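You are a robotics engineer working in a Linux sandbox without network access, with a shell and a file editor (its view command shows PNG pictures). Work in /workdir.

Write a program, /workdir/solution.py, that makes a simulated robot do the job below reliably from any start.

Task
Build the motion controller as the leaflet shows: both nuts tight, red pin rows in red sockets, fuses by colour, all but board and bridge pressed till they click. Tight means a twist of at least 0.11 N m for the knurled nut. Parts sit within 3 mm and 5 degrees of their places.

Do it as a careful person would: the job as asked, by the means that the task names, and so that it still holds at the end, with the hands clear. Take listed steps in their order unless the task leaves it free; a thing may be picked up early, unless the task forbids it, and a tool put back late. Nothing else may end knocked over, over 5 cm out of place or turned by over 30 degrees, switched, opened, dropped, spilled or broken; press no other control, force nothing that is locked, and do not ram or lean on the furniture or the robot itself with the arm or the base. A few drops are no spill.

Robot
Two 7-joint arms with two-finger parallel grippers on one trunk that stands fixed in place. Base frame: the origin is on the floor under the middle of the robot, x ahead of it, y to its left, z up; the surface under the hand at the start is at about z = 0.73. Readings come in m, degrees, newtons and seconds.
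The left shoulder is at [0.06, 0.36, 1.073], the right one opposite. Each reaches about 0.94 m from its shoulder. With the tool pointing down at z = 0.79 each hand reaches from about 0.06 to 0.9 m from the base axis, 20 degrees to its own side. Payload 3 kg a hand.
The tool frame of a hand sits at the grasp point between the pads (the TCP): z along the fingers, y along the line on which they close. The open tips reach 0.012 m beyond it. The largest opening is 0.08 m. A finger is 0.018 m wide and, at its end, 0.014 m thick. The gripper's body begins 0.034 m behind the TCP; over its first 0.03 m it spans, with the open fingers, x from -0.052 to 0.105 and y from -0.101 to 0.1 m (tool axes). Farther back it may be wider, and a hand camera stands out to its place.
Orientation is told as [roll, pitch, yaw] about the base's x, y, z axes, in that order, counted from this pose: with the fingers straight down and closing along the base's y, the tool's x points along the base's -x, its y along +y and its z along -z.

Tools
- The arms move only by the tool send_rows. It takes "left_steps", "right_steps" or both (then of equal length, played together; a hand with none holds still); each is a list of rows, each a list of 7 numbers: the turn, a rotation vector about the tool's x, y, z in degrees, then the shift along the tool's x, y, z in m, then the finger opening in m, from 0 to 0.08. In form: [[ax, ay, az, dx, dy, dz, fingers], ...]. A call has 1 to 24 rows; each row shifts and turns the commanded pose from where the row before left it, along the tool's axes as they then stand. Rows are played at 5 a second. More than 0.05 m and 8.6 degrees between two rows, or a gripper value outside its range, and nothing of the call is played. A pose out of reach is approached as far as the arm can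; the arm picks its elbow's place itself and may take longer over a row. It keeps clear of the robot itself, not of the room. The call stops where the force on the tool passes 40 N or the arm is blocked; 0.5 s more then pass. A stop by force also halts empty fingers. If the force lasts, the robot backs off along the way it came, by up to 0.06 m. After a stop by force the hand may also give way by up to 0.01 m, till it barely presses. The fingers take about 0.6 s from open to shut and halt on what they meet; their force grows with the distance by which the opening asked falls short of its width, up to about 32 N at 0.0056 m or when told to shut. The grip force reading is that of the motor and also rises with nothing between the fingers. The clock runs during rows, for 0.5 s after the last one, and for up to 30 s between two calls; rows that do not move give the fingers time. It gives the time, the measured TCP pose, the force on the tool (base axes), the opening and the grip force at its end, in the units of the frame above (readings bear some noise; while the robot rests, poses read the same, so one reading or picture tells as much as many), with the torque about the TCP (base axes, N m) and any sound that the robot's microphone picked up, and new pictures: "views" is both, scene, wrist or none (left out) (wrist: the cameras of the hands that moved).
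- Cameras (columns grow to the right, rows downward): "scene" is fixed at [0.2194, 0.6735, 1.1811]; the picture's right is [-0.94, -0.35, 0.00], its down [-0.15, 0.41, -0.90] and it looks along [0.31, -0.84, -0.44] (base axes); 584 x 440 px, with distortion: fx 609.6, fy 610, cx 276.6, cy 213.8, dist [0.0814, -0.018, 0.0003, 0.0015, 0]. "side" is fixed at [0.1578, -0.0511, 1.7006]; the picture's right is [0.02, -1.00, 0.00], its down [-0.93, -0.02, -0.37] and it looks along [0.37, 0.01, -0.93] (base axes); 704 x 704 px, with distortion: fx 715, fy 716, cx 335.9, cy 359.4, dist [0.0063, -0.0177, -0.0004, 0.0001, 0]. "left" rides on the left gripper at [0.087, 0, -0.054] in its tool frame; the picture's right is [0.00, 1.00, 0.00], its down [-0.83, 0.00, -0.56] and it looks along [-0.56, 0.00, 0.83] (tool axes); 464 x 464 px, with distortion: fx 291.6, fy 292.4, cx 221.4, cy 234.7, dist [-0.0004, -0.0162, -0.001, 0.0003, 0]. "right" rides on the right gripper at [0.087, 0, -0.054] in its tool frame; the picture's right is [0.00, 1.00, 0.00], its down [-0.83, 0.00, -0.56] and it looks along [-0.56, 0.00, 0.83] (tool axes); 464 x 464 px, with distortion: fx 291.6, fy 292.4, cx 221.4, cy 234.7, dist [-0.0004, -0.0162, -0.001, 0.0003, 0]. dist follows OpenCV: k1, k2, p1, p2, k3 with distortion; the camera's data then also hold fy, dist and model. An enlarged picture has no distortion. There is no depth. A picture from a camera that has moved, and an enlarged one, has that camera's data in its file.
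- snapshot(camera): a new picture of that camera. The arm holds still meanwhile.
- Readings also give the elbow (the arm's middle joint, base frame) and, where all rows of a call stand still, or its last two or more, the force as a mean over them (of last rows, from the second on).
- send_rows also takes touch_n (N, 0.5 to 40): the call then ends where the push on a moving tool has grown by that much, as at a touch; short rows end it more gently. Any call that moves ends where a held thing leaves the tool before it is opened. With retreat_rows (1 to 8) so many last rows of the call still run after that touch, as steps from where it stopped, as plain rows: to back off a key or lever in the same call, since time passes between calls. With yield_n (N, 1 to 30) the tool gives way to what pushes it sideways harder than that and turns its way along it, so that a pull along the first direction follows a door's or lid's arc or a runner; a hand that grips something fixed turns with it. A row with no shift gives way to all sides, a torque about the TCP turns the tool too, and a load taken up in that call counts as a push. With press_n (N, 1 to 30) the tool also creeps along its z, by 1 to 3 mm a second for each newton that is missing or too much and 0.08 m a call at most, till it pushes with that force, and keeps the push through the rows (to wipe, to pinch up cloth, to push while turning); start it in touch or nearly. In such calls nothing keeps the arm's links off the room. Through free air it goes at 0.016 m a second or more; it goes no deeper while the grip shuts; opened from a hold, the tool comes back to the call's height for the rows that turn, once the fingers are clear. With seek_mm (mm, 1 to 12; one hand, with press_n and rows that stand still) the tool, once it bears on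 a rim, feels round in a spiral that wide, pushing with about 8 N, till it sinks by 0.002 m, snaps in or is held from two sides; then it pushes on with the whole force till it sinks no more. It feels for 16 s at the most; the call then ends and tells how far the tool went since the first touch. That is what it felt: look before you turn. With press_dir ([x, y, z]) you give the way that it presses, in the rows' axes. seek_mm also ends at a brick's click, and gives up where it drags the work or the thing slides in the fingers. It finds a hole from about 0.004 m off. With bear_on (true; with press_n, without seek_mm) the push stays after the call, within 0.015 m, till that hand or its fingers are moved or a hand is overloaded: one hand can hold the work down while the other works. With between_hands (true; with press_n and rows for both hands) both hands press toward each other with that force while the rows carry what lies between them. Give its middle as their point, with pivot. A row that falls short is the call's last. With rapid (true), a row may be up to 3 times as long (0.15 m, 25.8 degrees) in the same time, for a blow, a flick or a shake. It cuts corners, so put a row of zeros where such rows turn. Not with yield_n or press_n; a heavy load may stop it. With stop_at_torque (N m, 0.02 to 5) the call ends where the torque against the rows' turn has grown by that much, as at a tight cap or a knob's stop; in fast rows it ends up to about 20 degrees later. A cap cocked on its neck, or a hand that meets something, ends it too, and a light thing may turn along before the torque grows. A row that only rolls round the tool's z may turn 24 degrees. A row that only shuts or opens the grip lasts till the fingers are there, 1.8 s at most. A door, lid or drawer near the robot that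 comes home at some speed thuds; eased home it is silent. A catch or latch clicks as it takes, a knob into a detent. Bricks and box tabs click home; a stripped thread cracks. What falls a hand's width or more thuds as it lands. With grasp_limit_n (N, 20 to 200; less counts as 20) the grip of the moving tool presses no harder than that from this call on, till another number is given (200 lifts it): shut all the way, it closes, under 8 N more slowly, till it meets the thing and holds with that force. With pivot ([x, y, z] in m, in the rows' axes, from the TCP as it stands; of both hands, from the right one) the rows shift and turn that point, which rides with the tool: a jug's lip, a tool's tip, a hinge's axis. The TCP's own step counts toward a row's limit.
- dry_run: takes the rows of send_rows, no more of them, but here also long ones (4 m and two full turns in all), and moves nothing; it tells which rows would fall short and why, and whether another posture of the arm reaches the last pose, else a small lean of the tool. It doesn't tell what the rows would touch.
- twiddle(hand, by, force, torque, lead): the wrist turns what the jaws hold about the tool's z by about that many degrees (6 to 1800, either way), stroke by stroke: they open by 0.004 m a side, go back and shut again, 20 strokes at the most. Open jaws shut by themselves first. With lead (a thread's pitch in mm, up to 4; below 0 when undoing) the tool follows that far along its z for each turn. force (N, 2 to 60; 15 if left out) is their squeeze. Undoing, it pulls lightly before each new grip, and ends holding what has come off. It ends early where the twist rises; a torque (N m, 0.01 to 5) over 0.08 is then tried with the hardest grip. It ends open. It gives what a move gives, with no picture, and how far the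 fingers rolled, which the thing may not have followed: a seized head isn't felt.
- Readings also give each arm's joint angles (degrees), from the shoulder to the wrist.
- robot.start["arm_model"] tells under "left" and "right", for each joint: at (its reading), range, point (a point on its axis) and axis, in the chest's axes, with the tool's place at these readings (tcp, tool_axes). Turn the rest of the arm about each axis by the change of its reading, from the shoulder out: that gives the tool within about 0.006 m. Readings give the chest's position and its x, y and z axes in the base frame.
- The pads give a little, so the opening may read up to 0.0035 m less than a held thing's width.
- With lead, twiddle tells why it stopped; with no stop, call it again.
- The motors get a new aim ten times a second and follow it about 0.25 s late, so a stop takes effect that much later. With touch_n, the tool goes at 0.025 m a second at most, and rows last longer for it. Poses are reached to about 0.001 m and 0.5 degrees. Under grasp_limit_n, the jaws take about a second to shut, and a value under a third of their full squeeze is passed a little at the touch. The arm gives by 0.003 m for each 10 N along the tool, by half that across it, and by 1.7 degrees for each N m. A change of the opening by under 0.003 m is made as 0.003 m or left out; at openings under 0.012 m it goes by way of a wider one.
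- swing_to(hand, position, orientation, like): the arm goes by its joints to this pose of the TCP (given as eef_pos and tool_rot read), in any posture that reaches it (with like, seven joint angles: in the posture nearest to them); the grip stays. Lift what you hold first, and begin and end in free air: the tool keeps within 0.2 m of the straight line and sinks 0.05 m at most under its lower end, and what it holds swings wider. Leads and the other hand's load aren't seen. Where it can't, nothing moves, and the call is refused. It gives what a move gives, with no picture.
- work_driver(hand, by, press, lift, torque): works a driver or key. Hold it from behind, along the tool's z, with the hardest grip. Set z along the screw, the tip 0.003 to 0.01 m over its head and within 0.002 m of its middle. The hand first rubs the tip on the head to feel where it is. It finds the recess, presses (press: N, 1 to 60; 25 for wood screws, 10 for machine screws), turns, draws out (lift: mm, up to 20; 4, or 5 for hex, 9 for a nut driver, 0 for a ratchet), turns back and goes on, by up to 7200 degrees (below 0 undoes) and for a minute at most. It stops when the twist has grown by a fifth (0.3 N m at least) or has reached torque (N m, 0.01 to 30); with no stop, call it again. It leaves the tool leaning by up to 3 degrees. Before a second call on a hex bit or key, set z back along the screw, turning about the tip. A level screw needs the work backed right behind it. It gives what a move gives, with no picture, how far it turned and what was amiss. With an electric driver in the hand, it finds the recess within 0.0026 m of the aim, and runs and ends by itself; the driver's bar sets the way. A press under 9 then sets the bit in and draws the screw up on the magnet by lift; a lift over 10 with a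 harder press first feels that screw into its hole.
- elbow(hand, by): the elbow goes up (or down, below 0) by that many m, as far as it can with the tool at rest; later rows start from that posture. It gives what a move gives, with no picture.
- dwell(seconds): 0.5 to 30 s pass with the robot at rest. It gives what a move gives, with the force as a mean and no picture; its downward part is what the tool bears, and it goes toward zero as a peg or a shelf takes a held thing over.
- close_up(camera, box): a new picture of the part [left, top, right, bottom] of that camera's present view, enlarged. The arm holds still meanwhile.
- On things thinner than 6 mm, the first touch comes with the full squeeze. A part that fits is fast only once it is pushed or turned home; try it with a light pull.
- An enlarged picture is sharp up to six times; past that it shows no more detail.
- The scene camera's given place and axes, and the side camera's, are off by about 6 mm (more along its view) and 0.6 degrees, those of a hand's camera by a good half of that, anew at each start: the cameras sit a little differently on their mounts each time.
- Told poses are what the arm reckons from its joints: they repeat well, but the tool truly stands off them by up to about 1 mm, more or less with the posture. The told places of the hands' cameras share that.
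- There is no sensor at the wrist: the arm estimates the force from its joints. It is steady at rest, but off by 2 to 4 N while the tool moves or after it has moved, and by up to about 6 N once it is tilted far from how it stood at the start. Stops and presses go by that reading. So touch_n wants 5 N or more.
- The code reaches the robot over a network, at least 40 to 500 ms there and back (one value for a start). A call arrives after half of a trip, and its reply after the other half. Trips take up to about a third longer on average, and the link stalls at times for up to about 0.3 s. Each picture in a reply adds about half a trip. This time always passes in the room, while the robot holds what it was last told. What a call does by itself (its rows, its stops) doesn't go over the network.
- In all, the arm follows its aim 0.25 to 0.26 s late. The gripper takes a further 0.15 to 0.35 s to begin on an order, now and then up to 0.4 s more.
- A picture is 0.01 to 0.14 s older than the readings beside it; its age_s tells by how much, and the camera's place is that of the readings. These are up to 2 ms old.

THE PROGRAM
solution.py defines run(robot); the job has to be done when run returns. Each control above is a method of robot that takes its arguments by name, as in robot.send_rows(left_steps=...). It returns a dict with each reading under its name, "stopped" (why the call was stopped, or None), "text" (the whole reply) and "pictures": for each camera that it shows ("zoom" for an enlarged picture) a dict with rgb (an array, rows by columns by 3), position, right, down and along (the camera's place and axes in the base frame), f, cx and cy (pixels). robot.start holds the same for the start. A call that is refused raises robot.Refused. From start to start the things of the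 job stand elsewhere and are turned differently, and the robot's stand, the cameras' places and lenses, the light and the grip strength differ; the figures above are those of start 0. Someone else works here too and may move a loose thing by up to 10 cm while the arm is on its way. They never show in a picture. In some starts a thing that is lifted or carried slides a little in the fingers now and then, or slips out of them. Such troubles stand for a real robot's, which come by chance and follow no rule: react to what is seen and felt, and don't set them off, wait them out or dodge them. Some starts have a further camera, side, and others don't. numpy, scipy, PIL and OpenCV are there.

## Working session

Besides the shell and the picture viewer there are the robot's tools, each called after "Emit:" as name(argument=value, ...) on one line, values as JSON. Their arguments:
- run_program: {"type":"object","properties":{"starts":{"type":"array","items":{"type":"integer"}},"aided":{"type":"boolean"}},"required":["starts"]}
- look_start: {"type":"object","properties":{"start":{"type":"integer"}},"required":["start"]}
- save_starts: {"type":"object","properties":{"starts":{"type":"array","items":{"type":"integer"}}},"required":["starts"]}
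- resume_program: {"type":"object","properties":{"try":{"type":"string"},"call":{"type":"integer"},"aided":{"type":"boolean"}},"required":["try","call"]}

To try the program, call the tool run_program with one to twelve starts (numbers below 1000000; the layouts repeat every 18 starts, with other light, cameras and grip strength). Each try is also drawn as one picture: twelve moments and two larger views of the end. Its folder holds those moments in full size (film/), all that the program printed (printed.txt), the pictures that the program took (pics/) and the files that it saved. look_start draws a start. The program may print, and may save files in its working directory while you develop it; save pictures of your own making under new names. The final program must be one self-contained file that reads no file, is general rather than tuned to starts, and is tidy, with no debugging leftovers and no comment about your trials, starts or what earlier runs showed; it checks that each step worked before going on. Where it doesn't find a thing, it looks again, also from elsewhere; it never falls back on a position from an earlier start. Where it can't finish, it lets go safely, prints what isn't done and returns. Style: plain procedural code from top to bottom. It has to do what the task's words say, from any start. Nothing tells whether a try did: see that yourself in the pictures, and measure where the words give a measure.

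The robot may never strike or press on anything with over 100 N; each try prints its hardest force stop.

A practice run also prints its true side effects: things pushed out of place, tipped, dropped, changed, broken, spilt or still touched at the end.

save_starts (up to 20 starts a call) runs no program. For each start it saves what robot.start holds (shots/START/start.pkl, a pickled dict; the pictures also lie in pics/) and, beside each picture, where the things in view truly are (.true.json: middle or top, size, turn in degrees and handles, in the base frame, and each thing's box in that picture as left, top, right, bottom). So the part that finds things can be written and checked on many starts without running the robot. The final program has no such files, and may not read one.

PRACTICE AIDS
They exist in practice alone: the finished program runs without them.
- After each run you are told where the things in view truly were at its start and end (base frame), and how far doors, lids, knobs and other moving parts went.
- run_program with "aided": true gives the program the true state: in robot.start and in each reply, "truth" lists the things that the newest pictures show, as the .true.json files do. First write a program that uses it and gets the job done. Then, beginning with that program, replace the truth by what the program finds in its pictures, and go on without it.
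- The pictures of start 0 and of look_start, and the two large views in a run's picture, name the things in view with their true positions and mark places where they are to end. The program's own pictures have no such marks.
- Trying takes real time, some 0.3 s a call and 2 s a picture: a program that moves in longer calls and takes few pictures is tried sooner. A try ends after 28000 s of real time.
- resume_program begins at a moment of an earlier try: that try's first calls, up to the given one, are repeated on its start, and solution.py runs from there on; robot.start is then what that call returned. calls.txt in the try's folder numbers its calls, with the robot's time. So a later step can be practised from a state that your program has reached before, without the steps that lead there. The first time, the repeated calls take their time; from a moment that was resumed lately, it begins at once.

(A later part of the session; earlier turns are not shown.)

```bash
cd /workdir && cat > ed.py <<'EOF'
import re,os
def P(f): return f if os.path.exists(f) else f'/workdir/src/{f}.py'
def sub(f,a,b):
    f=P(f); s=open(f).read(); assert a in s,(f,a); open(f,'w').write(s.replace(a,b))
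def between(f,a,b,new):
    f=P(f); s=open(f).read(); i=s.index(a); j=s.index(b,i+1) if b else len(s); open(f,'w').write(s[:i]+new+s[j:])
EOF
cp -r src src_032 && python3 p1.py && cat src/a_head.py src/b_arm.py src/d_parts.py
```

```text
"""Builds the motion controller from the leaflet with two arms.

The hand cameras are calibrated on the fingers. Every part is found by colour and measured by
fitting a model of its edges to enlarged pictures. Parts that lie on their side are stood up by
passing them from one hand to the other. Each move is checked against a model of the room, and
each step is checked before the next one begins.

Poses are 4 x 4 matrices in metres; the sizes of parts are written in millimetres.
"""
import itertools

import cv2
import numpy as np
from scipy import ndimage
from scipy.spatial import ConvexHull
from scipy.spatial.transform import Rotation

MM = 0.001
SIGNS = np.array(list(itertools.product((-1, 1), repeat=3)))
HANDS = ("right", "left")
OTHER = {"left": "right", "right": "left"}

# What the program knows at present: the robot, its last readings, the room and the things in it.
state = {}
arms = {"right": {}, "left": {}}
things = []


class Trouble(Exception):
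    """A step did not work."""


# ---------------------------------------------------------------------------------------------
# Poses
# ---------------------------------------------------------------------------------------------

def pose(position=(0, 0, 0), rotation=None):
    result = np.eye(4)
    result[:3, 3] = position
    if rotation is not None:
        result[:3, :3] = rotation
    return result


def shift(x=0.0, y=0.0, z=0.0):
    return pose((x, y, z))


def turn(axis, degrees):
    return pose(rotation=Rotation.from_euler(axis, degrees, degrees=True).as_matrix())


def from_vector(vector):
    """The pose of a shift (m) and a rotation vector (radians)."""
    return pose(vector[:3], Rotation.from_rotvec(vector[3:]).as_matrix())


def to_vector(matrix):
    return np.r_[matrix[:3, 3], Rotation.from_matrix(matrix[:3, :3]).as_rotvec()]


def inverse(matrix):
    return np.linalg.inv(matrix)


def moved(matrix, points):
    return np.asarray(points, float) @ matrix[:3, :3].T + matrix[:3, 3]


def raised(matrix, height):
    return shift(z=height) @ matrix


def apart(first, second):
    """The distance (m) and the angle (degrees) between two poses."""
    step = to_vector(inverse(first) @ second)
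    return np.linalg.norm(step[:3]), np.degrees(np.linalg.norm(step[3:]))


def is_near(first, second, distance, angle):
    return np.less(apart(first, second), (distance, angle)).all()


def unit(vector):
    return vector / (np.linalg.norm(vector, axis=-1, keepdims=True) + 1e-12)


FINGERS_DOWN = turn("y", 180)


def hand_pose(position, yaw=0.0, pitch=0.0):
    return pose(position) @ turn("z", yaw) @ turn("y", pitch) @ FINGERS_DOWN


# ---------------------------------------------------------------------------------------------
# The shape and the reach of the arms
# ---------------------------------------------------------------------------------------------

# The right arm's links (offset, length, twist) and the mapping from their angles to the joints'
# readings. The left arm is its mirror image.
LINKS = ((0, 0, 0), (0, 0, -90), (0, 0.316, 90), (0.0825, 0, 90), (-0.0825, 0.384, -90), (0, 0, 90),
         (0.088, 0, 90))
LINK_FRAMES = [turn("x", twist) @ shift(offset, 0, length) for offset, length, twist in LINKS]
TOOL_ON_WRIST = shift(z=0.207) @ turn("z", 135)
JOINT_SIGN = np.array([1, 1, 1, -1, 1, -1, 1])
JOINT_ZERO = np.array([0, 0, 0, 0, 0, 180, -45])
SHOULDER = np.array([0.06, -0.36, 1.073])
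MIRROR = {"right": np.eye(4), "left": np.diag([1.0, -1, 1, 1])}
JOINT_LOW = np.array([-150, -90, -150, -165, -152, 12, -152])
JOINT_HIGH = np.array([150, 90, 150, -34, 152, 200, 152])


def lump(low, high, radius=0.0):
    """A box with rounded edges, given in mm, as one row: middle, axes, half sizes, radius."""
    low, high = np.array(low) * MM, np.array(high) * MM
    return np.r_[(low + high) / 2, np.eye(3).ravel(), np.abs(high - low) / 2, radius * MM][None]


def placed(matrix, lumps):
    """The lumps at one pose, or at each of a stack of poses."""
    rotation = matrix[..., None, :3, :3]
    middle = (rotation @ lumps[:, :3, None])[..., 0] + matrix[..., None, :3, 3]
    axes = rotation @ lumps[:, 3:12].reshape(-1, 3, 3)
    sizes = np.broadcast_to(lumps[:, 12:], middle.shape[:-1] + (4,))
    return np.concatenate([middle, axes.reshape(middle.shape[:-1] + (9,)), sizes], -1)


def corners_of(lumps):
    return (lumps[:, None, :3] + (SIGNS * (lumps[:, None, 12:15] + lumps[:, None, 15:]))
            @ lumps[:, 3:12].reshape(-1, 3, 3).transpose(0, 2, 1)).reshape(-1, 3)


def clearance(lumps, others, limit=0.05):
    """How far a set of lumps, or each of a stack of sets, at least stays from the others."""
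    flat = lumps.reshape(-1, 16)
    result = np.full(len(flat), limit)
    axes = others[:, 3:12].reshape(-1, 3, 3)
    local = np.abs((flat[:, :3] @ axes).transpose(1, 0, 2) - np.einsum("ni,nij->nj", others[:, :3], axes))
    rough = np.linalg.norm(np.maximum(local - others[:, 12:15], 0), axis=2) - others[:, 15]
    rough -= (np.linalg.norm(flat[:, 12:15], axis=1) + flat[:, 15])[:, None]
    rows, columns = np.nonzero(rough < limit)
    for begin in range(0, len(rows), 20000):
        i, j = rows[begin:begin + 20000], columns[begin:begin + 20000]
        a, b = flat[i], others[j]
        axes_a = a[:, 3:12].reshape(-1, 3, 3)
        relative = axes_a.transpose(0, 2, 1) @ axes[j]
        between = np.einsum("ni,nij->nj", b[:, :3] - a[:, :3], axes_a)
        own, theirs = np.broadcast_to(np.eye(3), relative.shape), relative.transpose(0, 2, 1)
        near_a = np.clip(between, -a[:, 12:15], a[:, 12:15])
        towards = np.clip(np.einsum("ni,nij->nj", near_a - between, relative), -b[:, 12:15], b[:, 12:15])
        near_b = between + np.einsum("nij,nj->ni", relative, towards)
        nearest = near_b - np.clip(near_b, -a[:, 12:15], a[:, 12:15])
        crossed = np.cross(own[:, :, None], theirs[:, None]).reshape(-1, 9, 3)
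        ways = np.concatenate([own, theirs, crossed, nearest[:, None]], 1)
        length = np.linalg.norm(ways, axis=2)
        span = (np.abs(ways @ between[:, :, None]) - np.abs(ways) @ a[:, 12:15, None]
                - np.abs(ways @ relative) @ b[:, 12:15, None])[..., 0]
        gap = np.where(length > 1e-5, span / np.maximum(length, 1e-5), -1).max(1) - a[:, 15] - b[:, 15]
        np.minimum.at(result, i, np.maximum(gap, rough[i, j]))
    return result.reshape(lumps.shape[:-1]).min(-1)


ARM_LUMPS = ((0, lump((0, 0, -300), (0, 0, -60), 75)), (0, lump((0, -75, 0), (0, 75, 0), 60)),
             (2, lump((0, 0, -250), (0, 0, -70), 62)), (3, lump((0, 0, -58), (0, 0, 58), 57)),
             (4, lump((0, 0, -320), (0, 0, -220), 60)), (4, lump((-10, 50, -200), (10, 80, -140), 32)),
             (4, lump((-10, 80, -140), (10, 95, -30), 28)), (4, lump((0, 0, 0), (0, 80, 0), 54)),
             (5, lump((10, -5, 0), (88, 32, 0), 50)), (6, lump((0, 0, 10), (0, 0, 70), 46)),
             (6, placed(turn("z", 45), lump((40, -14, 76), (68, 14, 86), 18))))
PALM = np.vstack([lump((-15, -94, -50), (15, 94, -40), 6), lump((-14, -93, -98), (14, 93, -55), 10),
                  lump((-52, -17, -82), (-28, 17, -44)), lump((40, -7, -85), (85, 7, -62)),
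                  placed(shift(0.089, 0, -0.062) @ turn("y", -34), lump((-13, -13, -13), (13, 13, 13)))])
FINGER = np.vstack([lump((-9, 0, -7), (9, 15, 12)), lump((-10, 8, -20), (10, 22, -7)),
                    lump((-11, 10, -35), (11, 26, -20))])


def finger_lumps(opening):
    one = placed(shift(y=opening / 2), FINGER)
    return np.vstack([one, placed(turn("z", 180), one)])


def hand_lumps(opening):
    return np.vstack([finger_lumps(opening), PALM])


def spins(radians):
    """A stack of turns about z."""
    result = np.zeros(np.shape(radians) + (4, 4)) + np.eye(4)
    result[..., 0, 0] = result[..., 1, 1] = np.cos(radians)
    result[..., 1, 0] = np.sin(radians)
    result[..., 0, 1] = -result[..., 1, 0]
    return result


def link_poses(hand, angles):
    """The pose of each link, for link angles in degrees (one posture or a stack)."""
    frame, frames = MIRROR[hand] @ pose(SHOULDER), []
    for index, link in enumerate(LINK_FRAMES):
        frame = frame @ link @ spins(np.radians(angles[..., index]))
        frames.append(frame)
    return frames


def tool_pose(hand, angles):
    return link_poses(hand, angles)[6] @ TOOL_ON_WRIST @ MIRROR[hand]


def arm_lumps(hand, angles, on_tool):
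    frames = link_poses(hand, angles)
    return np.concatenate([placed(frames[link], lumps) for link, lumps in ARM_LUMPS]
                          + [placed(frames[6] @ TOOL_ON_WRIST @ MIRROR[hand], on_tool)], -2)


def solve_links(wrist, q7):
    """For each angle of the last joint, the four postures of the right arm that give the wrist's pose."""
    sixth = wrist @ spins(-q7) @ inverse(LINK_FRAMES[6])
    back = np.einsum("nji,nj->ni", sixth[:, :3, :3], SHOULDER - sixth[:, :3, 3])
    upper, fore = np.hypot(0.316, 0.0825), np.hypot(0.384, 0.0825)
    found = []
    with np.errstate(invalid="ignore"):
        q4 = np.arccos((upper ** 2 + fore ** 2 - (back ** 2).sum(1)) / (2 * upper * fore))
        q4 += np.arctan2(0.316, 0.0825) + np.arctan2(0.384, 0.0825) - 2 * np.pi
        across = 0.0825 - 0.0825 * np.cos(q4) - 0.316 * np.sin(q4)
        lean = np.arcsin((0.0825 * np.sin(q4) - 0.316 * np.cos(q4) - 0.384) / np.hypot(back[:, 0], back[:, 1]))
        for angle in (lean, np.pi - lean):
            q6 = angle - np.arctan2(back[:, 1], back[:, 0])
            q5 = np.arctan2(0, across) - np.arctan2(-back[:, 2], np.cos(q6) * back[:, 0] - np.sin(q6) * back[:, 1])
            third = sixth
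            for q, link in ((q6, 5), (q5, 4), (q4, 3)):
                third = third @ spins(-q) @ inverse(LINK_FRAMES[link])
            q2 = np.arccos(np.clip(third[:, 2, 2], -1, 1))
            q1, q3 = np.arctan2(third[:, 1, 2], third[:, 0, 2]), np.arctan2(third[:, 2, 1], -third[:, 2, 0])
            found += [(q1, q2, q3, q4, q5, q6, q7), (q1 + np.pi, -q2, q3 + np.pi, q4, q5, q6, q7)]
        return (np.degrees(found).transpose(0, 2, 1) - JOINT_LOW) % 360 + JOINT_LOW


def all_postures(hand, tool):
    """Postures that reach the tool's pose, a few degrees apart."""
    wrist = MIRROR[hand] @ tool @ MIRROR[hand] @ inverse(TOOL_ON_WRIST)
    q7 = np.radians(np.linspace(JOINT_LOW[6], JOINT_HIGH[6], 150))
    found = solve_links(wrist, q7)
    for _ in range(2):
        allowed = (found <= JOINT_HIGH).all(2)
        if not allowed.any():
            break
        jump = np.nan_to_num(np.abs((np.diff(found, axis=1) + 180) % 360 - 180).max(2), nan=12)
        length = np.r_[0, np.cumsum((jump * (allowed[:, 1:] | allowed[:, :-1])).max(0) + 0.01)]
        q7 = np.interp(np.arange(0, length[-1], 4.0), length, q7)
        found = solve_links(wrist, q7)
    return found[(found <= JOINT_HIGH).all(2)]


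def strain(angles):
    """How awkward postures are: twisted links, a stretched arm and joints near their ends."""
    room = np.minimum(angles - JOINT_LOW, JOINT_HIGH - angles)
    return (((angles / (110, 150, 55, np.inf, 90, np.inf, 170)) ** 2).sum(-1)
            + (np.maximum(1 - room / 20, 0) ** 2).sum(-1))


# ---------------------------------------------------------------------------------------------
# The parts. Seen from the front of the finished controller, x is to the right, y to the back and
# z up; a part's origin lies in the face on which it is seated.
# ---------------------------------------------------------------------------------------------

STUDS = ((-81, -4), (81, -4))
POST_PINS = ((-99, 30), (99, 30))
DRIVER_SOCKETS = [(x, 31) for x in range(-60, 61, 24)]
FUSE_SOCKETS = {"red": (-50, -4), "blue": (-26, -4), "yellow": (30, -4)}
BLOCK_SOCKETS = ((-56, -39), (-29, -39), (-2, -39))
RADIO_SOCKET = (44, -37)
RACK_HOLDERS = (-49, 0, 49)


def module(colour, row, pins):
    """A small circuit board on a red and a black row of pins."""
    length = pins * 2.54 + 0.05
    pieces = [cuboid(colour, 0, 0, 2.5, 4.1, 2 * row + 3, length, 0.24)]
    for x, shade in ((-row, "red"), (row, "black")):
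        pieces += [cuboid(shade, x, 0, 0, 2.5, 2.8, length, 0.22), cuboid(shade, x, 0, 4.1, 5.1, 2.8, length, 0.22)]
        pieces += [turned("brass", x, 2.54 * (pin - pins / 2 + 0.5), ((-6, 0.42), (0, 0.42)), 4)
                   for pin in range(pins)]
    return pieces


def socket_pair(x, y, row, length):
    return [cuboid("red", x - row, y, 1.6, 10.1, 5.5, length), cuboid("black", x + row, y, 1.6, 10.1, 5.5, length)]


def finger_pair(opening):
    def tip(inner, outer):
        return np.array([(side * x, y, z) for side in (-1, 1) for y in (inner, outer)
                         for x, z in ((8.25, -6.2), (8.25, 9.5), (6.3, 11.5))])

    shank = np.array([(side * x, y, z) for side in (-1, 1)
                      for x, y, z in ((9, 8.2, -6.2), (9, 15.7, -6.2), (10.4, 17.5, -22.5),
                                      (10.4, 25.3, -22.5))])
    return make_model([(colour, (points + (0, opening / MM / 2, 0)) * (1, side, 1)) for side in (-1, 1)
                       for colour, points in (("black", tip(0, 9.9)), ("any", tip(9.9, 14.9)), ("any", shank))])


FINGER_BACK = make_model([("grey", np.array([(side * x, y, z) for side in (-1, 1) for y in (-0.05, 0.05)
                                             for x, z in ((9, -6.5), (9, 7.6), (8.2, 9.9), (5.5, 11.7))]))])
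VENTS = [turned("black", x, y, ((-0.1, 2), (0.02, 2)), 8) for x in range(-60, 61, 8) for y in range(-32, 33, 8)]
SHAPES = {
    "power supply": [cuboid("grey", 0, 0, -32, 0, 214.2, 113.7, 0.8), cuboid("black", 65, -60, -24, -12, 64, 7)]
    + [turned("brass", x, y, ((0, 5.5), (8, 5.5)), 6) for x in (-81, 81) for y in (-44, -4, 43)]
    + [turned("any", x, y, ((8, 2), (18.3, 2), (20, 1)), 12) for x, y in STUDS]
    + [turned("any", 81, 43, ((8, 1.9), (13.5, 1.9), (16.5, 0.6)), 12)]
    + [turned("any", x, y, ((0, 3), (10.3, 3), (12.3, 1.7)), 12) for x, y in POST_PINS] + VENTS,
    "board": [plate("navy", 0, 1.6, 180, 104, 4), cuboid("any", 2.5, -3, 1.6, 23.5, 18.9, 15.9),
              cuboid("black", 56, -3, 1.6, 2.9, 14, 14)]
    + [spot("any", x, y, 1.6, 2.55) for x, y in STUDS + ((81, 43),)]
    + sum((socket_pair(x, y, 6.35, 22.8) for x, y in DRIVER_SOCKETS), socket_pair(*RADIO_SOCKET, 10.2, 17.6))
    + [cuboid(colour, x, y, 1.6, 10.6, 20.6, 7) for colour, (x, y) in FUSE_SOCKETS.items()]
    + [cuboid("green", x, y, 1.6, 11.1, 18.3, 11.3) for x, y in BLOCK_SOCKETS],
    "bridge": [plate("orange", 0, 7, 214, 48.2, 5), spot("any", 0, 0, 7, 18)]
    + [piece for side in (-1, 1) for piece in (
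        cuboid("orange", side * 22.75, 0, 7, 13, 1.6, 47.1), cuboid("orange", 0, side * 22.75, 7, 13, 43.9, 1.6),
        spot("any", side * 48, 0, 7, 13), spot("any", side * 99, 0, 7, 3.6))],
    "rack": [plate("black", 0, 2.5, 132, 28, 4)] + [cuboid("black", x, 0, 2.5, 10, 21, 7) for x in RACK_HOLDERS],
    "fan": [plate("black", 0, 20, 40, 40, 3.2), spot("grey", 0, 0, 20, 8)],
    "driver": module("purple", 6.35, 8) + [cuboid("purple", 0, 0, 4.1, 6.5, 9.6, 14.85, 0.24)]
    + [cuboid("purple", x, 0, 6.5, 17.5, 1.3, 14.85, 0.24) for x in (-4.15, -1.38, 1.38, 4.15)],
    "radio": module("black", 10.2, 6) + [cuboid("grey", 0, 0, 4.1, 10.4, 15.3, 12.9, 0.2)],
    "block": [cuboid("green", 0, 0, 0, 15, 17, 13, 0.64), cuboid("green", 0, 0, -7.9, 0, 13.6, 6.8, 0.5)]
    + [spot("any", x, 0, 15.1, 2.83) for x in (-4.2, 4.2)],
    "nut": [turned("brass", 0, 0, ((4, 8.9), (14, 8.9))), turned("brass", 0, 0, ((0, 6.4), (4, 6.4))),
            spot("any", 0, 0, 14, 3.25), spot("any", 0, 0, 0.08, 3.25)],
    "post": [turned("grey", 0, 0, ((0, 7.2), (49, 7.2))), turned("grey", 0, 0, ((49, 3), (57.5, 3), (59.3, 1.9)))],
    **{colour + " fuse": [cuboid(colour, 0, 0, 0, 11, 18.4, 4.65, 0.3), cuboid(colour, 0, 0, 11, 13, 19.15, 5.5, 0.3)]
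       + [cuboid("grey", x, 0, -6.5, 0, 5.1, 0.7) for x in (-4.7, 4.7)] for colour in FUSE_SOCKETS},
}
MODELS = {kind: make_model(pieces, 0.2 if kind == "nut" else 0.07) for kind, pieces in SHAPES.items()}
LARGE = ("power supply", "board", "bridge", "rack", "controller")


def bulk(kind):
    """The room that a part takes up: its pieces if it is large, else one box."""
    low, high = MODELS[kind]["low"] / MM, MODELS[kind]["high"] / MM
    if kind in ("nut", "post"):
        radius = high[0, 0]
        return np.vstack([placed(turn("z", angle), lump((-radius, -radius / 2.4, 0), (radius, radius / 2.4, high[0, 2])))
                          for angle in (0, 45, 90, 135)] + [lump(low[-1], high[-1])])
    if kind in LARGE:
        return np.vstack([lump(one, two) for one, two in zip(low, high) if two[2] - one[2] > 0.5])
    return lump(low.min(0), high.max(0))


BULK = {kind: bulk(kind) for kind in MODELS}
# How many there are of each kind and the colour by which it is found, in the order of the search.
KINDS = {"board": (1, "navy"), "power supply": (1, "grey"), "bridge": (1, "orange"),
         "driver": (6, "purple"), "block": (3, "green"), "red fuse": (1, "red"), "blue fuse": (1, "blue"),
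         "yellow fuse": (1, "yellow"), "rack": (1, "black"), "fan": (1, "black"), "nut": (2, "brass"),
         "post": (2, "grey"), "radio": (1, "grey")}
FUSES = [colour + " fuse" for colour in FUSE_SOCKETS]
# The turn about its z after which a part is the same again, and how it lies when loose.
SYMMETRY = {"nut": 15, "post": 15, "fan": 90, "bridge": 180, "rack": 180, **dict.fromkeys(FUSES, 180)}
LYING = {"driver": turn("y", 103) @ turn("z", 180), "block": turn("x", 90), **dict.fromkeys(FUSES, turn("x", 88))}
# The steps of the leaflet, in their order: the part and its seat on the power supply.
STEPS = [(kind, pose(np.array(seat) * MM)) for kind, seat in (
    ("board", (0, 0, 8)), *(("nut", (x, y, 9.6)) for x, y in STUDS),
    *(("driver", (x, y, 18.1)) for x, y in DRIVER_SOCKETS),
    *((colour + " fuse", (x, y, 18.6)) for colour, (x, y) in FUSE_SOCKETS.items()),
    *(("block", (x, y, 19.1)) for x, y in BLOCK_SOCKETS), ("radio", (*RADIO_SOCKET, 18.1)),
    *(("post", (x, y, 0)) for x, y in POST_PINS), ("bridge", (0, 30, 49)), ("fan", (0, 30, 56)))]


def twins(kind):
    """The turns about its z that leave a part as it was."""
    return [turn("z", angle) for angle in range(0, 360, SYMMETRY.get(kind, 360))]


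def ways_to_lie(kind):
    """The turns in which a part can come to rest on the table, the most upright first."""
    faces = ConvexHull(MODELS[kind]["corners"]).equations
    middle = middle_of(MODELS[kind])
    found = []
    for face in faces[np.argsort(faces[:, 2])]:
        lying = pose(rotation=Rotation.align_vectors([(0, 0, -1)], [face[:3]])[0].as_matrix())
        foot = middle - face[:3] * (face[:3] @ middle + face[3]) + 0.6 * MM * SIGNS[::2] * (1, 1, 0) @ lying[:3, :3]
        if ((foot @ faces[:, :3].T + faces[:, 3] < 1e-7).all()
                and all((one @ twin)[2, :3] @ lying[2, :3] < 0.98 for one in found for twin in twins(kind))):
            found.append(lying)
    return found[:1] if kind in LARGE else found


WAYS_TO_LIE = {kind: ways_to_lie(kind) for kind in MODELS}
RACK_SEATS = [shift(x * MM, 0, 11.7 * MM) for x in RACK_HOLDERS]
```

```bash
cd /workdir && cat src/e_motion.py src/f_look.py
```

```text
# ---------------------------------------------------------------------------------------------
# Moving the arms
# ---------------------------------------------------------------------------------------------

WIDEST = 0.08
LINK_MARGINS = np.array([15] * 9 + [5] * 2) * MM
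TRUNK = np.vstack([lump((-300, -600, 0), (175, 600, 745)), lump((-300, -120, 0), (100, 120, 1200))])
TABLE = lump((0, -2000, 0), (2000, 2000, 730))
PARKED = {"right": hand_pose((0.42, -0.37, 1.05)), "left": hand_pose((0.42, 0.40, 1.05))}


def reading(hand, name):
    return np.array(state["reply"][f"{hand}_{name}"])


def told_pose(hand):
    rotation = Rotation.from_euler("xyz", reading(hand, "tool_rot"), degrees=True).as_matrix()
    return pose(reading(hand, "eef_pos"), rotation) @ FINGERS_DOWN


def posture(hand):
    return (reading(hand, "joint angles") - JOINT_ZERO) * JOINT_SIGN


def settle(hand, reply, target=None):
    """Takes in a reply; says whether the hand has come to its target."""
    state["reply"] = reply
    state["heard"] += str(reply.get("heard", ""))
    arm = arms[hand]
    arm["at"] = told_pose(hand) @ arm["bias"]
    if target is None or reply["stopped"]:
        return False
    distance, angle = apart(arm["at"], target)
    if distance < 1.2 * MM and angle < 0.8:
        arm["at"] = target
    return distance < 3 * MM and angle < 1.5


def rows_between(start, target, opening, step):
    distance, angle = apart(start, target)
    count = int(max(1, np.ceil(distance / step), np.ceil(angle / min(8.0, step * 400))))
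    way = to_vector(inverse(start) @ target) / count
    return [[*np.degrees(way[3:]), *Rotation.from_rotvec(-row * way[3:]).apply(way[:3]), opening]
            for row in range(count)]


def slide(hand, *targets, step=0.03, touch_n=None):
    """Moves the tool in straight lines through the targets; says whether it got to the last."""
    arm = arms[hand]
    rows = []
    for start, target in zip((arm["at"], *targets), targets):
        rows += rows_between(start, target, arm["opening"], step)
    for first in range(0, len(rows), 24):
        reply = state["robot"].send_rows(**{hand + "_steps": np.array(rows[first:first + 24]).tolist()},
                                         **(dict(touch_n=touch_n) if touch_n else {}))
        if reply["stopped"]:
            break
    return settle(hand, reply, targets[-1])


def set_fingers(hand, opening):
    """Opens or shuts the fingers; gives the gap that they have come to."""
    arm = arms[hand]
    arm["opening"] = float(np.clip(opening, 0, WIDEST))
    row = [0.0] * 6 + [arm["opening"]]
    settle(hand, state["robot"].send_rows(**{hand + "_steps": [row]}), arm["at"])
    return float(reading(hand, "finger_gap"))


def padded(lumps, margin):
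    return lumps + np.r_[np.zeros(15), margin]


def tool_lumps(opening, kind=None, held=None):
    """The hand, and the part that it holds, each with the margin that it needs."""
    lumps = [finger_lumps(opening), padded(PALM, 3 * MM)]
    return np.vstack(lumps + ([] if kind is None else [placed(held, BULK[kind])]))


def present_tool(hand):
    arm = arms[hand]
    gap = max(float(reading(hand, "finger_gap")), arm["opening"])
    return tool_lumps(gap, arm["thing"]["kind"], arm["held"]) if arm["thing"] else tool_lumps(gap)


def present_arm(hand):
    return arm_lumps(hand, posture(hand), present_tool(hand))


PARKED_ANGLES = {hand: min(all_postures(hand, PARKED[hand]), key=strain) for hand in HANDS}
PARKED_ARM = {hand: padded(arm_lumps(hand, PARKED_ANGLES[hand], tool_lumps(WIDEST)), 10 * MM) for hand in HANDS}


def obstacles(*skipped):
    """The room and the things that stand in it."""
    skipped += tuple(arm["thing"] for arm in arms.values())
    return np.vstack([state["room"]] + [placed(thing["pose"], BULK[thing["kind"]]) for thing in things
                                        if all(thing is not one for one in skipped)])


def ceiling(around):
    """The height of the tallest thing on the table."""
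    return np.max(corners_of(around[len(state["room"]):])[:, 2], initial=state["table"])


def headroom(tool, lumps, around):
    """By how much the tool has to rise to be well above all the things on the table."""
    return ceiling(around) + 0.017 - corners_of(placed(tool, lumps))[:, 2].min()


def airspace():
    return np.vstack([state["room"], lump((200, -700, 0), (950, 450, ceiling(obstacles()) / MM))])


def arm_room(hand, angles, around):
    """The clearance of the arm's links, beyond the margin that they need."""
    lumps = arm_lumps(hand, angles, np.zeros((0, 16)))
    lumps[..., 15] += LINK_MARGINS
    return np.minimum(clearance(lumps[..., 2:, :], around, 0.03), clearance(lumps[..., 3:, :], TRUNK, 0.03))


def good_postures(hand, tool, around, near=None):
    """The postures for a pose of the tool in which the links are clear, with their costs, best first."""
    found = all_postures(hand, tool)
    cost = strain(found) + (0 if near is None else (((found - near) / 150) ** 2).sum(1))
    order = np.argsort(cost)
    order = np.r_[order[:10], order[10::1 + len(order) // 60]]
    if not len(order):
        return found, cost
    room = arm_room(hand, found[order], around)
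    cost = cost[order] + np.maximum(1 - room / 0.03, 0)
    keep = np.argsort(cost)
    keep = keep[room[keep] > 0]
    return found[order][keep], cost[keep]


def follow(hand, angles, tool):
    """The posture to which the arm comes when its tool goes a short way; None if it can't."""
    found = () if angles is None else all_postures(hand, tool)
    change = np.abs(found - angles).max(1) if len(found) else [np.inf]
    return found[np.argmin(((found - angles) ** 2).sum(1))] if np.min(change) < 45 else None


def swing_is_clear(hand, start, end, around, tool):
    sweep = np.abs(end - start).max()
    share = np.linspace(0, 1, int(sweep / 2) + 4)
    path = start + share[:, None] * (end - start)
    places = tool_pose(hand, path)
    points = places[:, :3, 3]
    if (points[:, 2].min() < min(points[0, 2], points[-1, 2]) - 0.04
            or np.linalg.norm(points - points[0] - share[:, None] * (points[-1] - points[0]), axis=1).max() > 0.17):
        return False
    room = clearance(placed(places, tool), around, 0.03)
    allowed = np.minimum(room[0] + share * sweep * 0.2 * MM, room[-1] + (1 - share) * sweep * 0.2 * MM) - MM
    if (room < np.minimum(allowed, 0.012)).any():
        return False
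    room = arm_room(hand, path, around)
    return room.min() >= min(room[0] - MM, room[-1] - MM, 0)


def is_clear(hand, angles, around, tool, margin=0.0):
    return (arm_room(hand, angles, around) > min(margin, 0)
            and clearance(placed(tool_pose(hand, angles), tool), around, 0.03) > margin)


def shortened(path, is_free):
    """The stops of a path that can't be left out."""
    if len(path) == 1:
        return []
    farthest = next(index for index in range(len(path) - 1, 0, -1) if index == 1 or is_free(path[0], path[index]))
    return [path[farthest]] + shortened(path[farthest:], is_free)


def find_path(hand, end, around):
    """Postures through which the arm can swing to the last one, found by growing paths from both ends."""
    start, tool = posture(hand), present_tool(hand)

    def is_free(one, two):
        return swing_is_clear(hand, one, two, around, tool)

    if is_free(start, end):
        return [end]
    random = np.random.default_rng(0)
    leaving, coming, found = [[start]], [[end]], []
    for attempt in range(900):
        growing, waiting = (leaving, coming) if attempt % 2 else (coming, leaving)
        aim = random.dirichlet((0.7, 0.7, 0.5)) @ [start, end, PARKED_ANGLES[hand]] + random.normal(0, 8 + attempt / 25, 7)
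        aim = np.clip(aim, JOINT_LOW + 5, JOINT_HIGH - 5)
        path = min(growing, key=lambda one: np.linalg.norm(one[-1] - aim))
        stop = path[-1] + (aim - path[-1]) * min(1, random.uniform(10, 60) / np.abs(aim - path[-1]).max())
        if is_clear(hand, stop, around, tool, 0.012) and is_free(path[-1], stop):
            growing.append(path + [stop])
            rest = min(waiting, key=lambda one: np.linalg.norm(one[-1] - stop))
            if is_free(stop, rest[-1]):
                whole = growing[-1] + rest[::-1]
                found.append(shortened(whole if growing is leaving else whole[::-1], is_free))
        if len(found) == 4:
            break
    return min(found, default=None,
               key=lambda path: np.linalg.norm(np.diff([start] + path, axis=0), axis=1).sum() + 30 * len(path))


def swing_joints(hand, place, angles, splits=2):
    """One swing by the joints; where the robot refuses it, the same way in halves."""
    orientation = Rotation.from_matrix((place @ FINGERS_DOWN)[:3, :3]).as_euler("xyz", degrees=True)
    try:
        reply = state["robot"].swing_to(hand=hand, position=place[:3, 3].tolist(), orientation=orientation.tolist(),
                                        like=(angles * JOINT_SIGN + JOINT_ZERO).tolist())
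    except state["robot"].Refused as refusal:
        if not splits:
            raise Trouble(f"a swing of the {hand} arm was refused: {refusal}")
        halfway = (posture(hand) + angles) / 2
        swing_joints(hand, tool_pose(hand, halfway), halfway, splits - 1)
        return swing_joints(hand, place, angles, splits - 1)
    if not settle(hand, reply, place) and (reply["stopped"] or apart(arms[hand]["at"], place)[0] > 0.01):
        raise Trouble(f"the {hand} arm was stopped on its way: {reply['stopped']}")


def swing(hand, target, angles=None, opening=None):
    """Takes the hand through free air to the target; the other arm makes way if it has to."""
    other = OTHER[hand]
    rise = headroom(arms[hand]["at"], present_tool(hand), obstacles())
    if rise > 5 * MM:
        slide(hand, raised(arms[hand]["at"], rise))
    if opening is not None and opening < arms[hand]["opening"]:
        set_fingers(hand, opening)
    if angles is None:
        choice = good_postures(hand, target, np.vstack([airspace(), PARKED_ARM[other]]), posture(hand))[0]
        if not len(choice):
            raise Trouble(f"the {hand} arm can't reach its place")
        angles = choice[0]
    other_arm = padded(present_arm(other), 5 * MM)
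    clear = is_clear(hand, angles, other_arm, present_tool(hand), -3 * MM)
    path = find_path(hand, angles, np.vstack([airspace(), other_arm])) if clear else None
    if path is None and not (is_parked(other) or arms[other]["thing"] or target is PARKED[hand]):
        park(other)
        return swing(hand, target, angles, opening)
    if path is None:
        raise Trouble(f"the {hand} arm has no free way")
    for stop in path:
        swing_joints(hand, target if stop is angles else tool_pose(hand, stop), stop)
    if opening is not None and opening > arms[hand]["opening"]:
        set_fingers(hand, opening)


def is_parked(hand):
    return np.abs(posture(hand) - PARKED_ANGLES[hand]).max() < 15 and apart(arms[hand]["at"], PARKED[hand])[0] < 0.02


def park(hand):
    if not is_parked(hand):
        swing(hand, PARKED[hand], PARKED_ANGLES[hand])


# ---------------------------------------------------------------------------------------------
# The hand cameras
# ---------------------------------------------------------------------------------------------

MOUNT = pose((0.087, 0, -0.054), np.c_[(0, 1, 0), unit(np.array([-0.8269, 0, -0.5623])),
                                       unit(np.array([-0.5623, 0, 0.8269]))])


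def camera_pose(shot):
    left, _, right = np.linalg.svd(np.c_[shot["right"], shot["down"], shot["along"]])
    return pose(shot["position"], left @ right)


def whole_view(hand, tool=None):
    """What the hand's camera covers, without a picture."""
    arm = arms[hand]
    return dict(arm["lens"], pose=(arm["at"] if tool is None else tool) @ arm["mount"])


def take_picture(hand, box):
    arm = arms[hand]
    shot = state["robot"].close_up(camera=hand, box=[int(side) for side in box])["pictures"]["zoom"]
    arm["at"] = camera_pose(shot) @ inverse(MOUNT)
    arm["bias"] = inverse(told_pose(hand)) @ arm["at"]
    return develop(shot, arm["at"] @ arm["mount"], arm["gains"])


def look_at(hand, points, margin=0.005):
    """An enlarged picture that holds the points, as far as the camera sees them."""
    view = whole_view(hand)
    full = view["size"]
    depth = np.maximum(moved(inverse(view["pose"]), points)[:, 2:], 0.03)
    pixels = np.clip(project(view, points), 0, full)
    low = np.maximum(pixels - margin * view["f"] / depth, 0).min(0)
    high = np.minimum(pixels + margin * view["f"] / depth, full).max(0)
    size = int(np.clip((high - low).max(), full / 6, full))
    corner = np.clip((low + high - size) / 2, 0, full - size).astype(int)
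    return take_picture(hand, (*corner, *(corner + size)))


def outline(kind, place):
    model = MODELS[kind]
    return moved(place, np.where(SIGNS < 0, model["low"].min(0), model["high"].max(0)))


def fingers_seen(hand):
    return finger_pair(float(reading(hand, "finger_gap"))), arms[hand]["at"]


def calibrate(hand):
    """Finds how the camera really sits on the hand, from where it sees the open fingers."""
    arm = arms[hand]
    fingers = fingers_seen(hand)[0]
    picture = dict(take_picture(hand, (0, 0, arm["lens"]["size"], arm["lens"]["size"])), pose=MOUNT)
    way = unit(MOUNT[:3, 3])
    guesses = best_matches(picture, fingers, [pose(way * depth * MM) for depth in range(-9, 10, 3)], 0.009,
                           normal=way, detail=200)
    slack = (6, 6, 6, 0.3, 0.3, 0.3)
    place, share = max((fit_pose([picture], fingers, guess, slack, windows=(8, 6, 4, 3, 2, 1.5))
                        for _, _, guess in guesses), key=lambda fit: fit[1])
    if share < 0.45:
        return False
    arm["mount"] = inverse(place) @ MOUNT
    pads = [moved(arm["at"], np.where(SIGNS < 0, fingers["low"][piece], fingers["high"][piece])) for piece in (0, 3)]
    pictures = [dict(look_at(hand, pad, 0.008), pose=MOUNT) for pad in pads]
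    place, share = fit_pose(pictures, fingers, place, slack, windows=(5, 4, 3, 2, 1.5))
    arm["mount"] = inverse(place) @ MOUNT
    return True


def begin(robot):
    cv2.setNumThreads(1)
    state.update(robot=robot, reply=robot.start, table=0.73, room=TABLE, heard="", tried=[], undone=[])
    things.clear()
    for hand, arm in arms.items():
        shot = robot.start["pictures"][hand]
        arm.update(at=told_pose(hand), bias=np.eye(4), opening=WIDEST, thing=None, held=None, mount=MOUNT,
                   gains=wood_gains(shot["rgb"]),
                   lens=dict(f=shot["f"], centre=np.array([shot["cx"], shot["cy"]]), size=len(shot["rgb"])))


def viewpoint(eye, yaw, pitch):
    """The pose of the tool that has its camera at this place."""
    place = hand_pose((0, 0, 0), yaw, pitch)
    return pose(np.array(eye) - moved(place, MOUNT[:3, 3])) @ place
```

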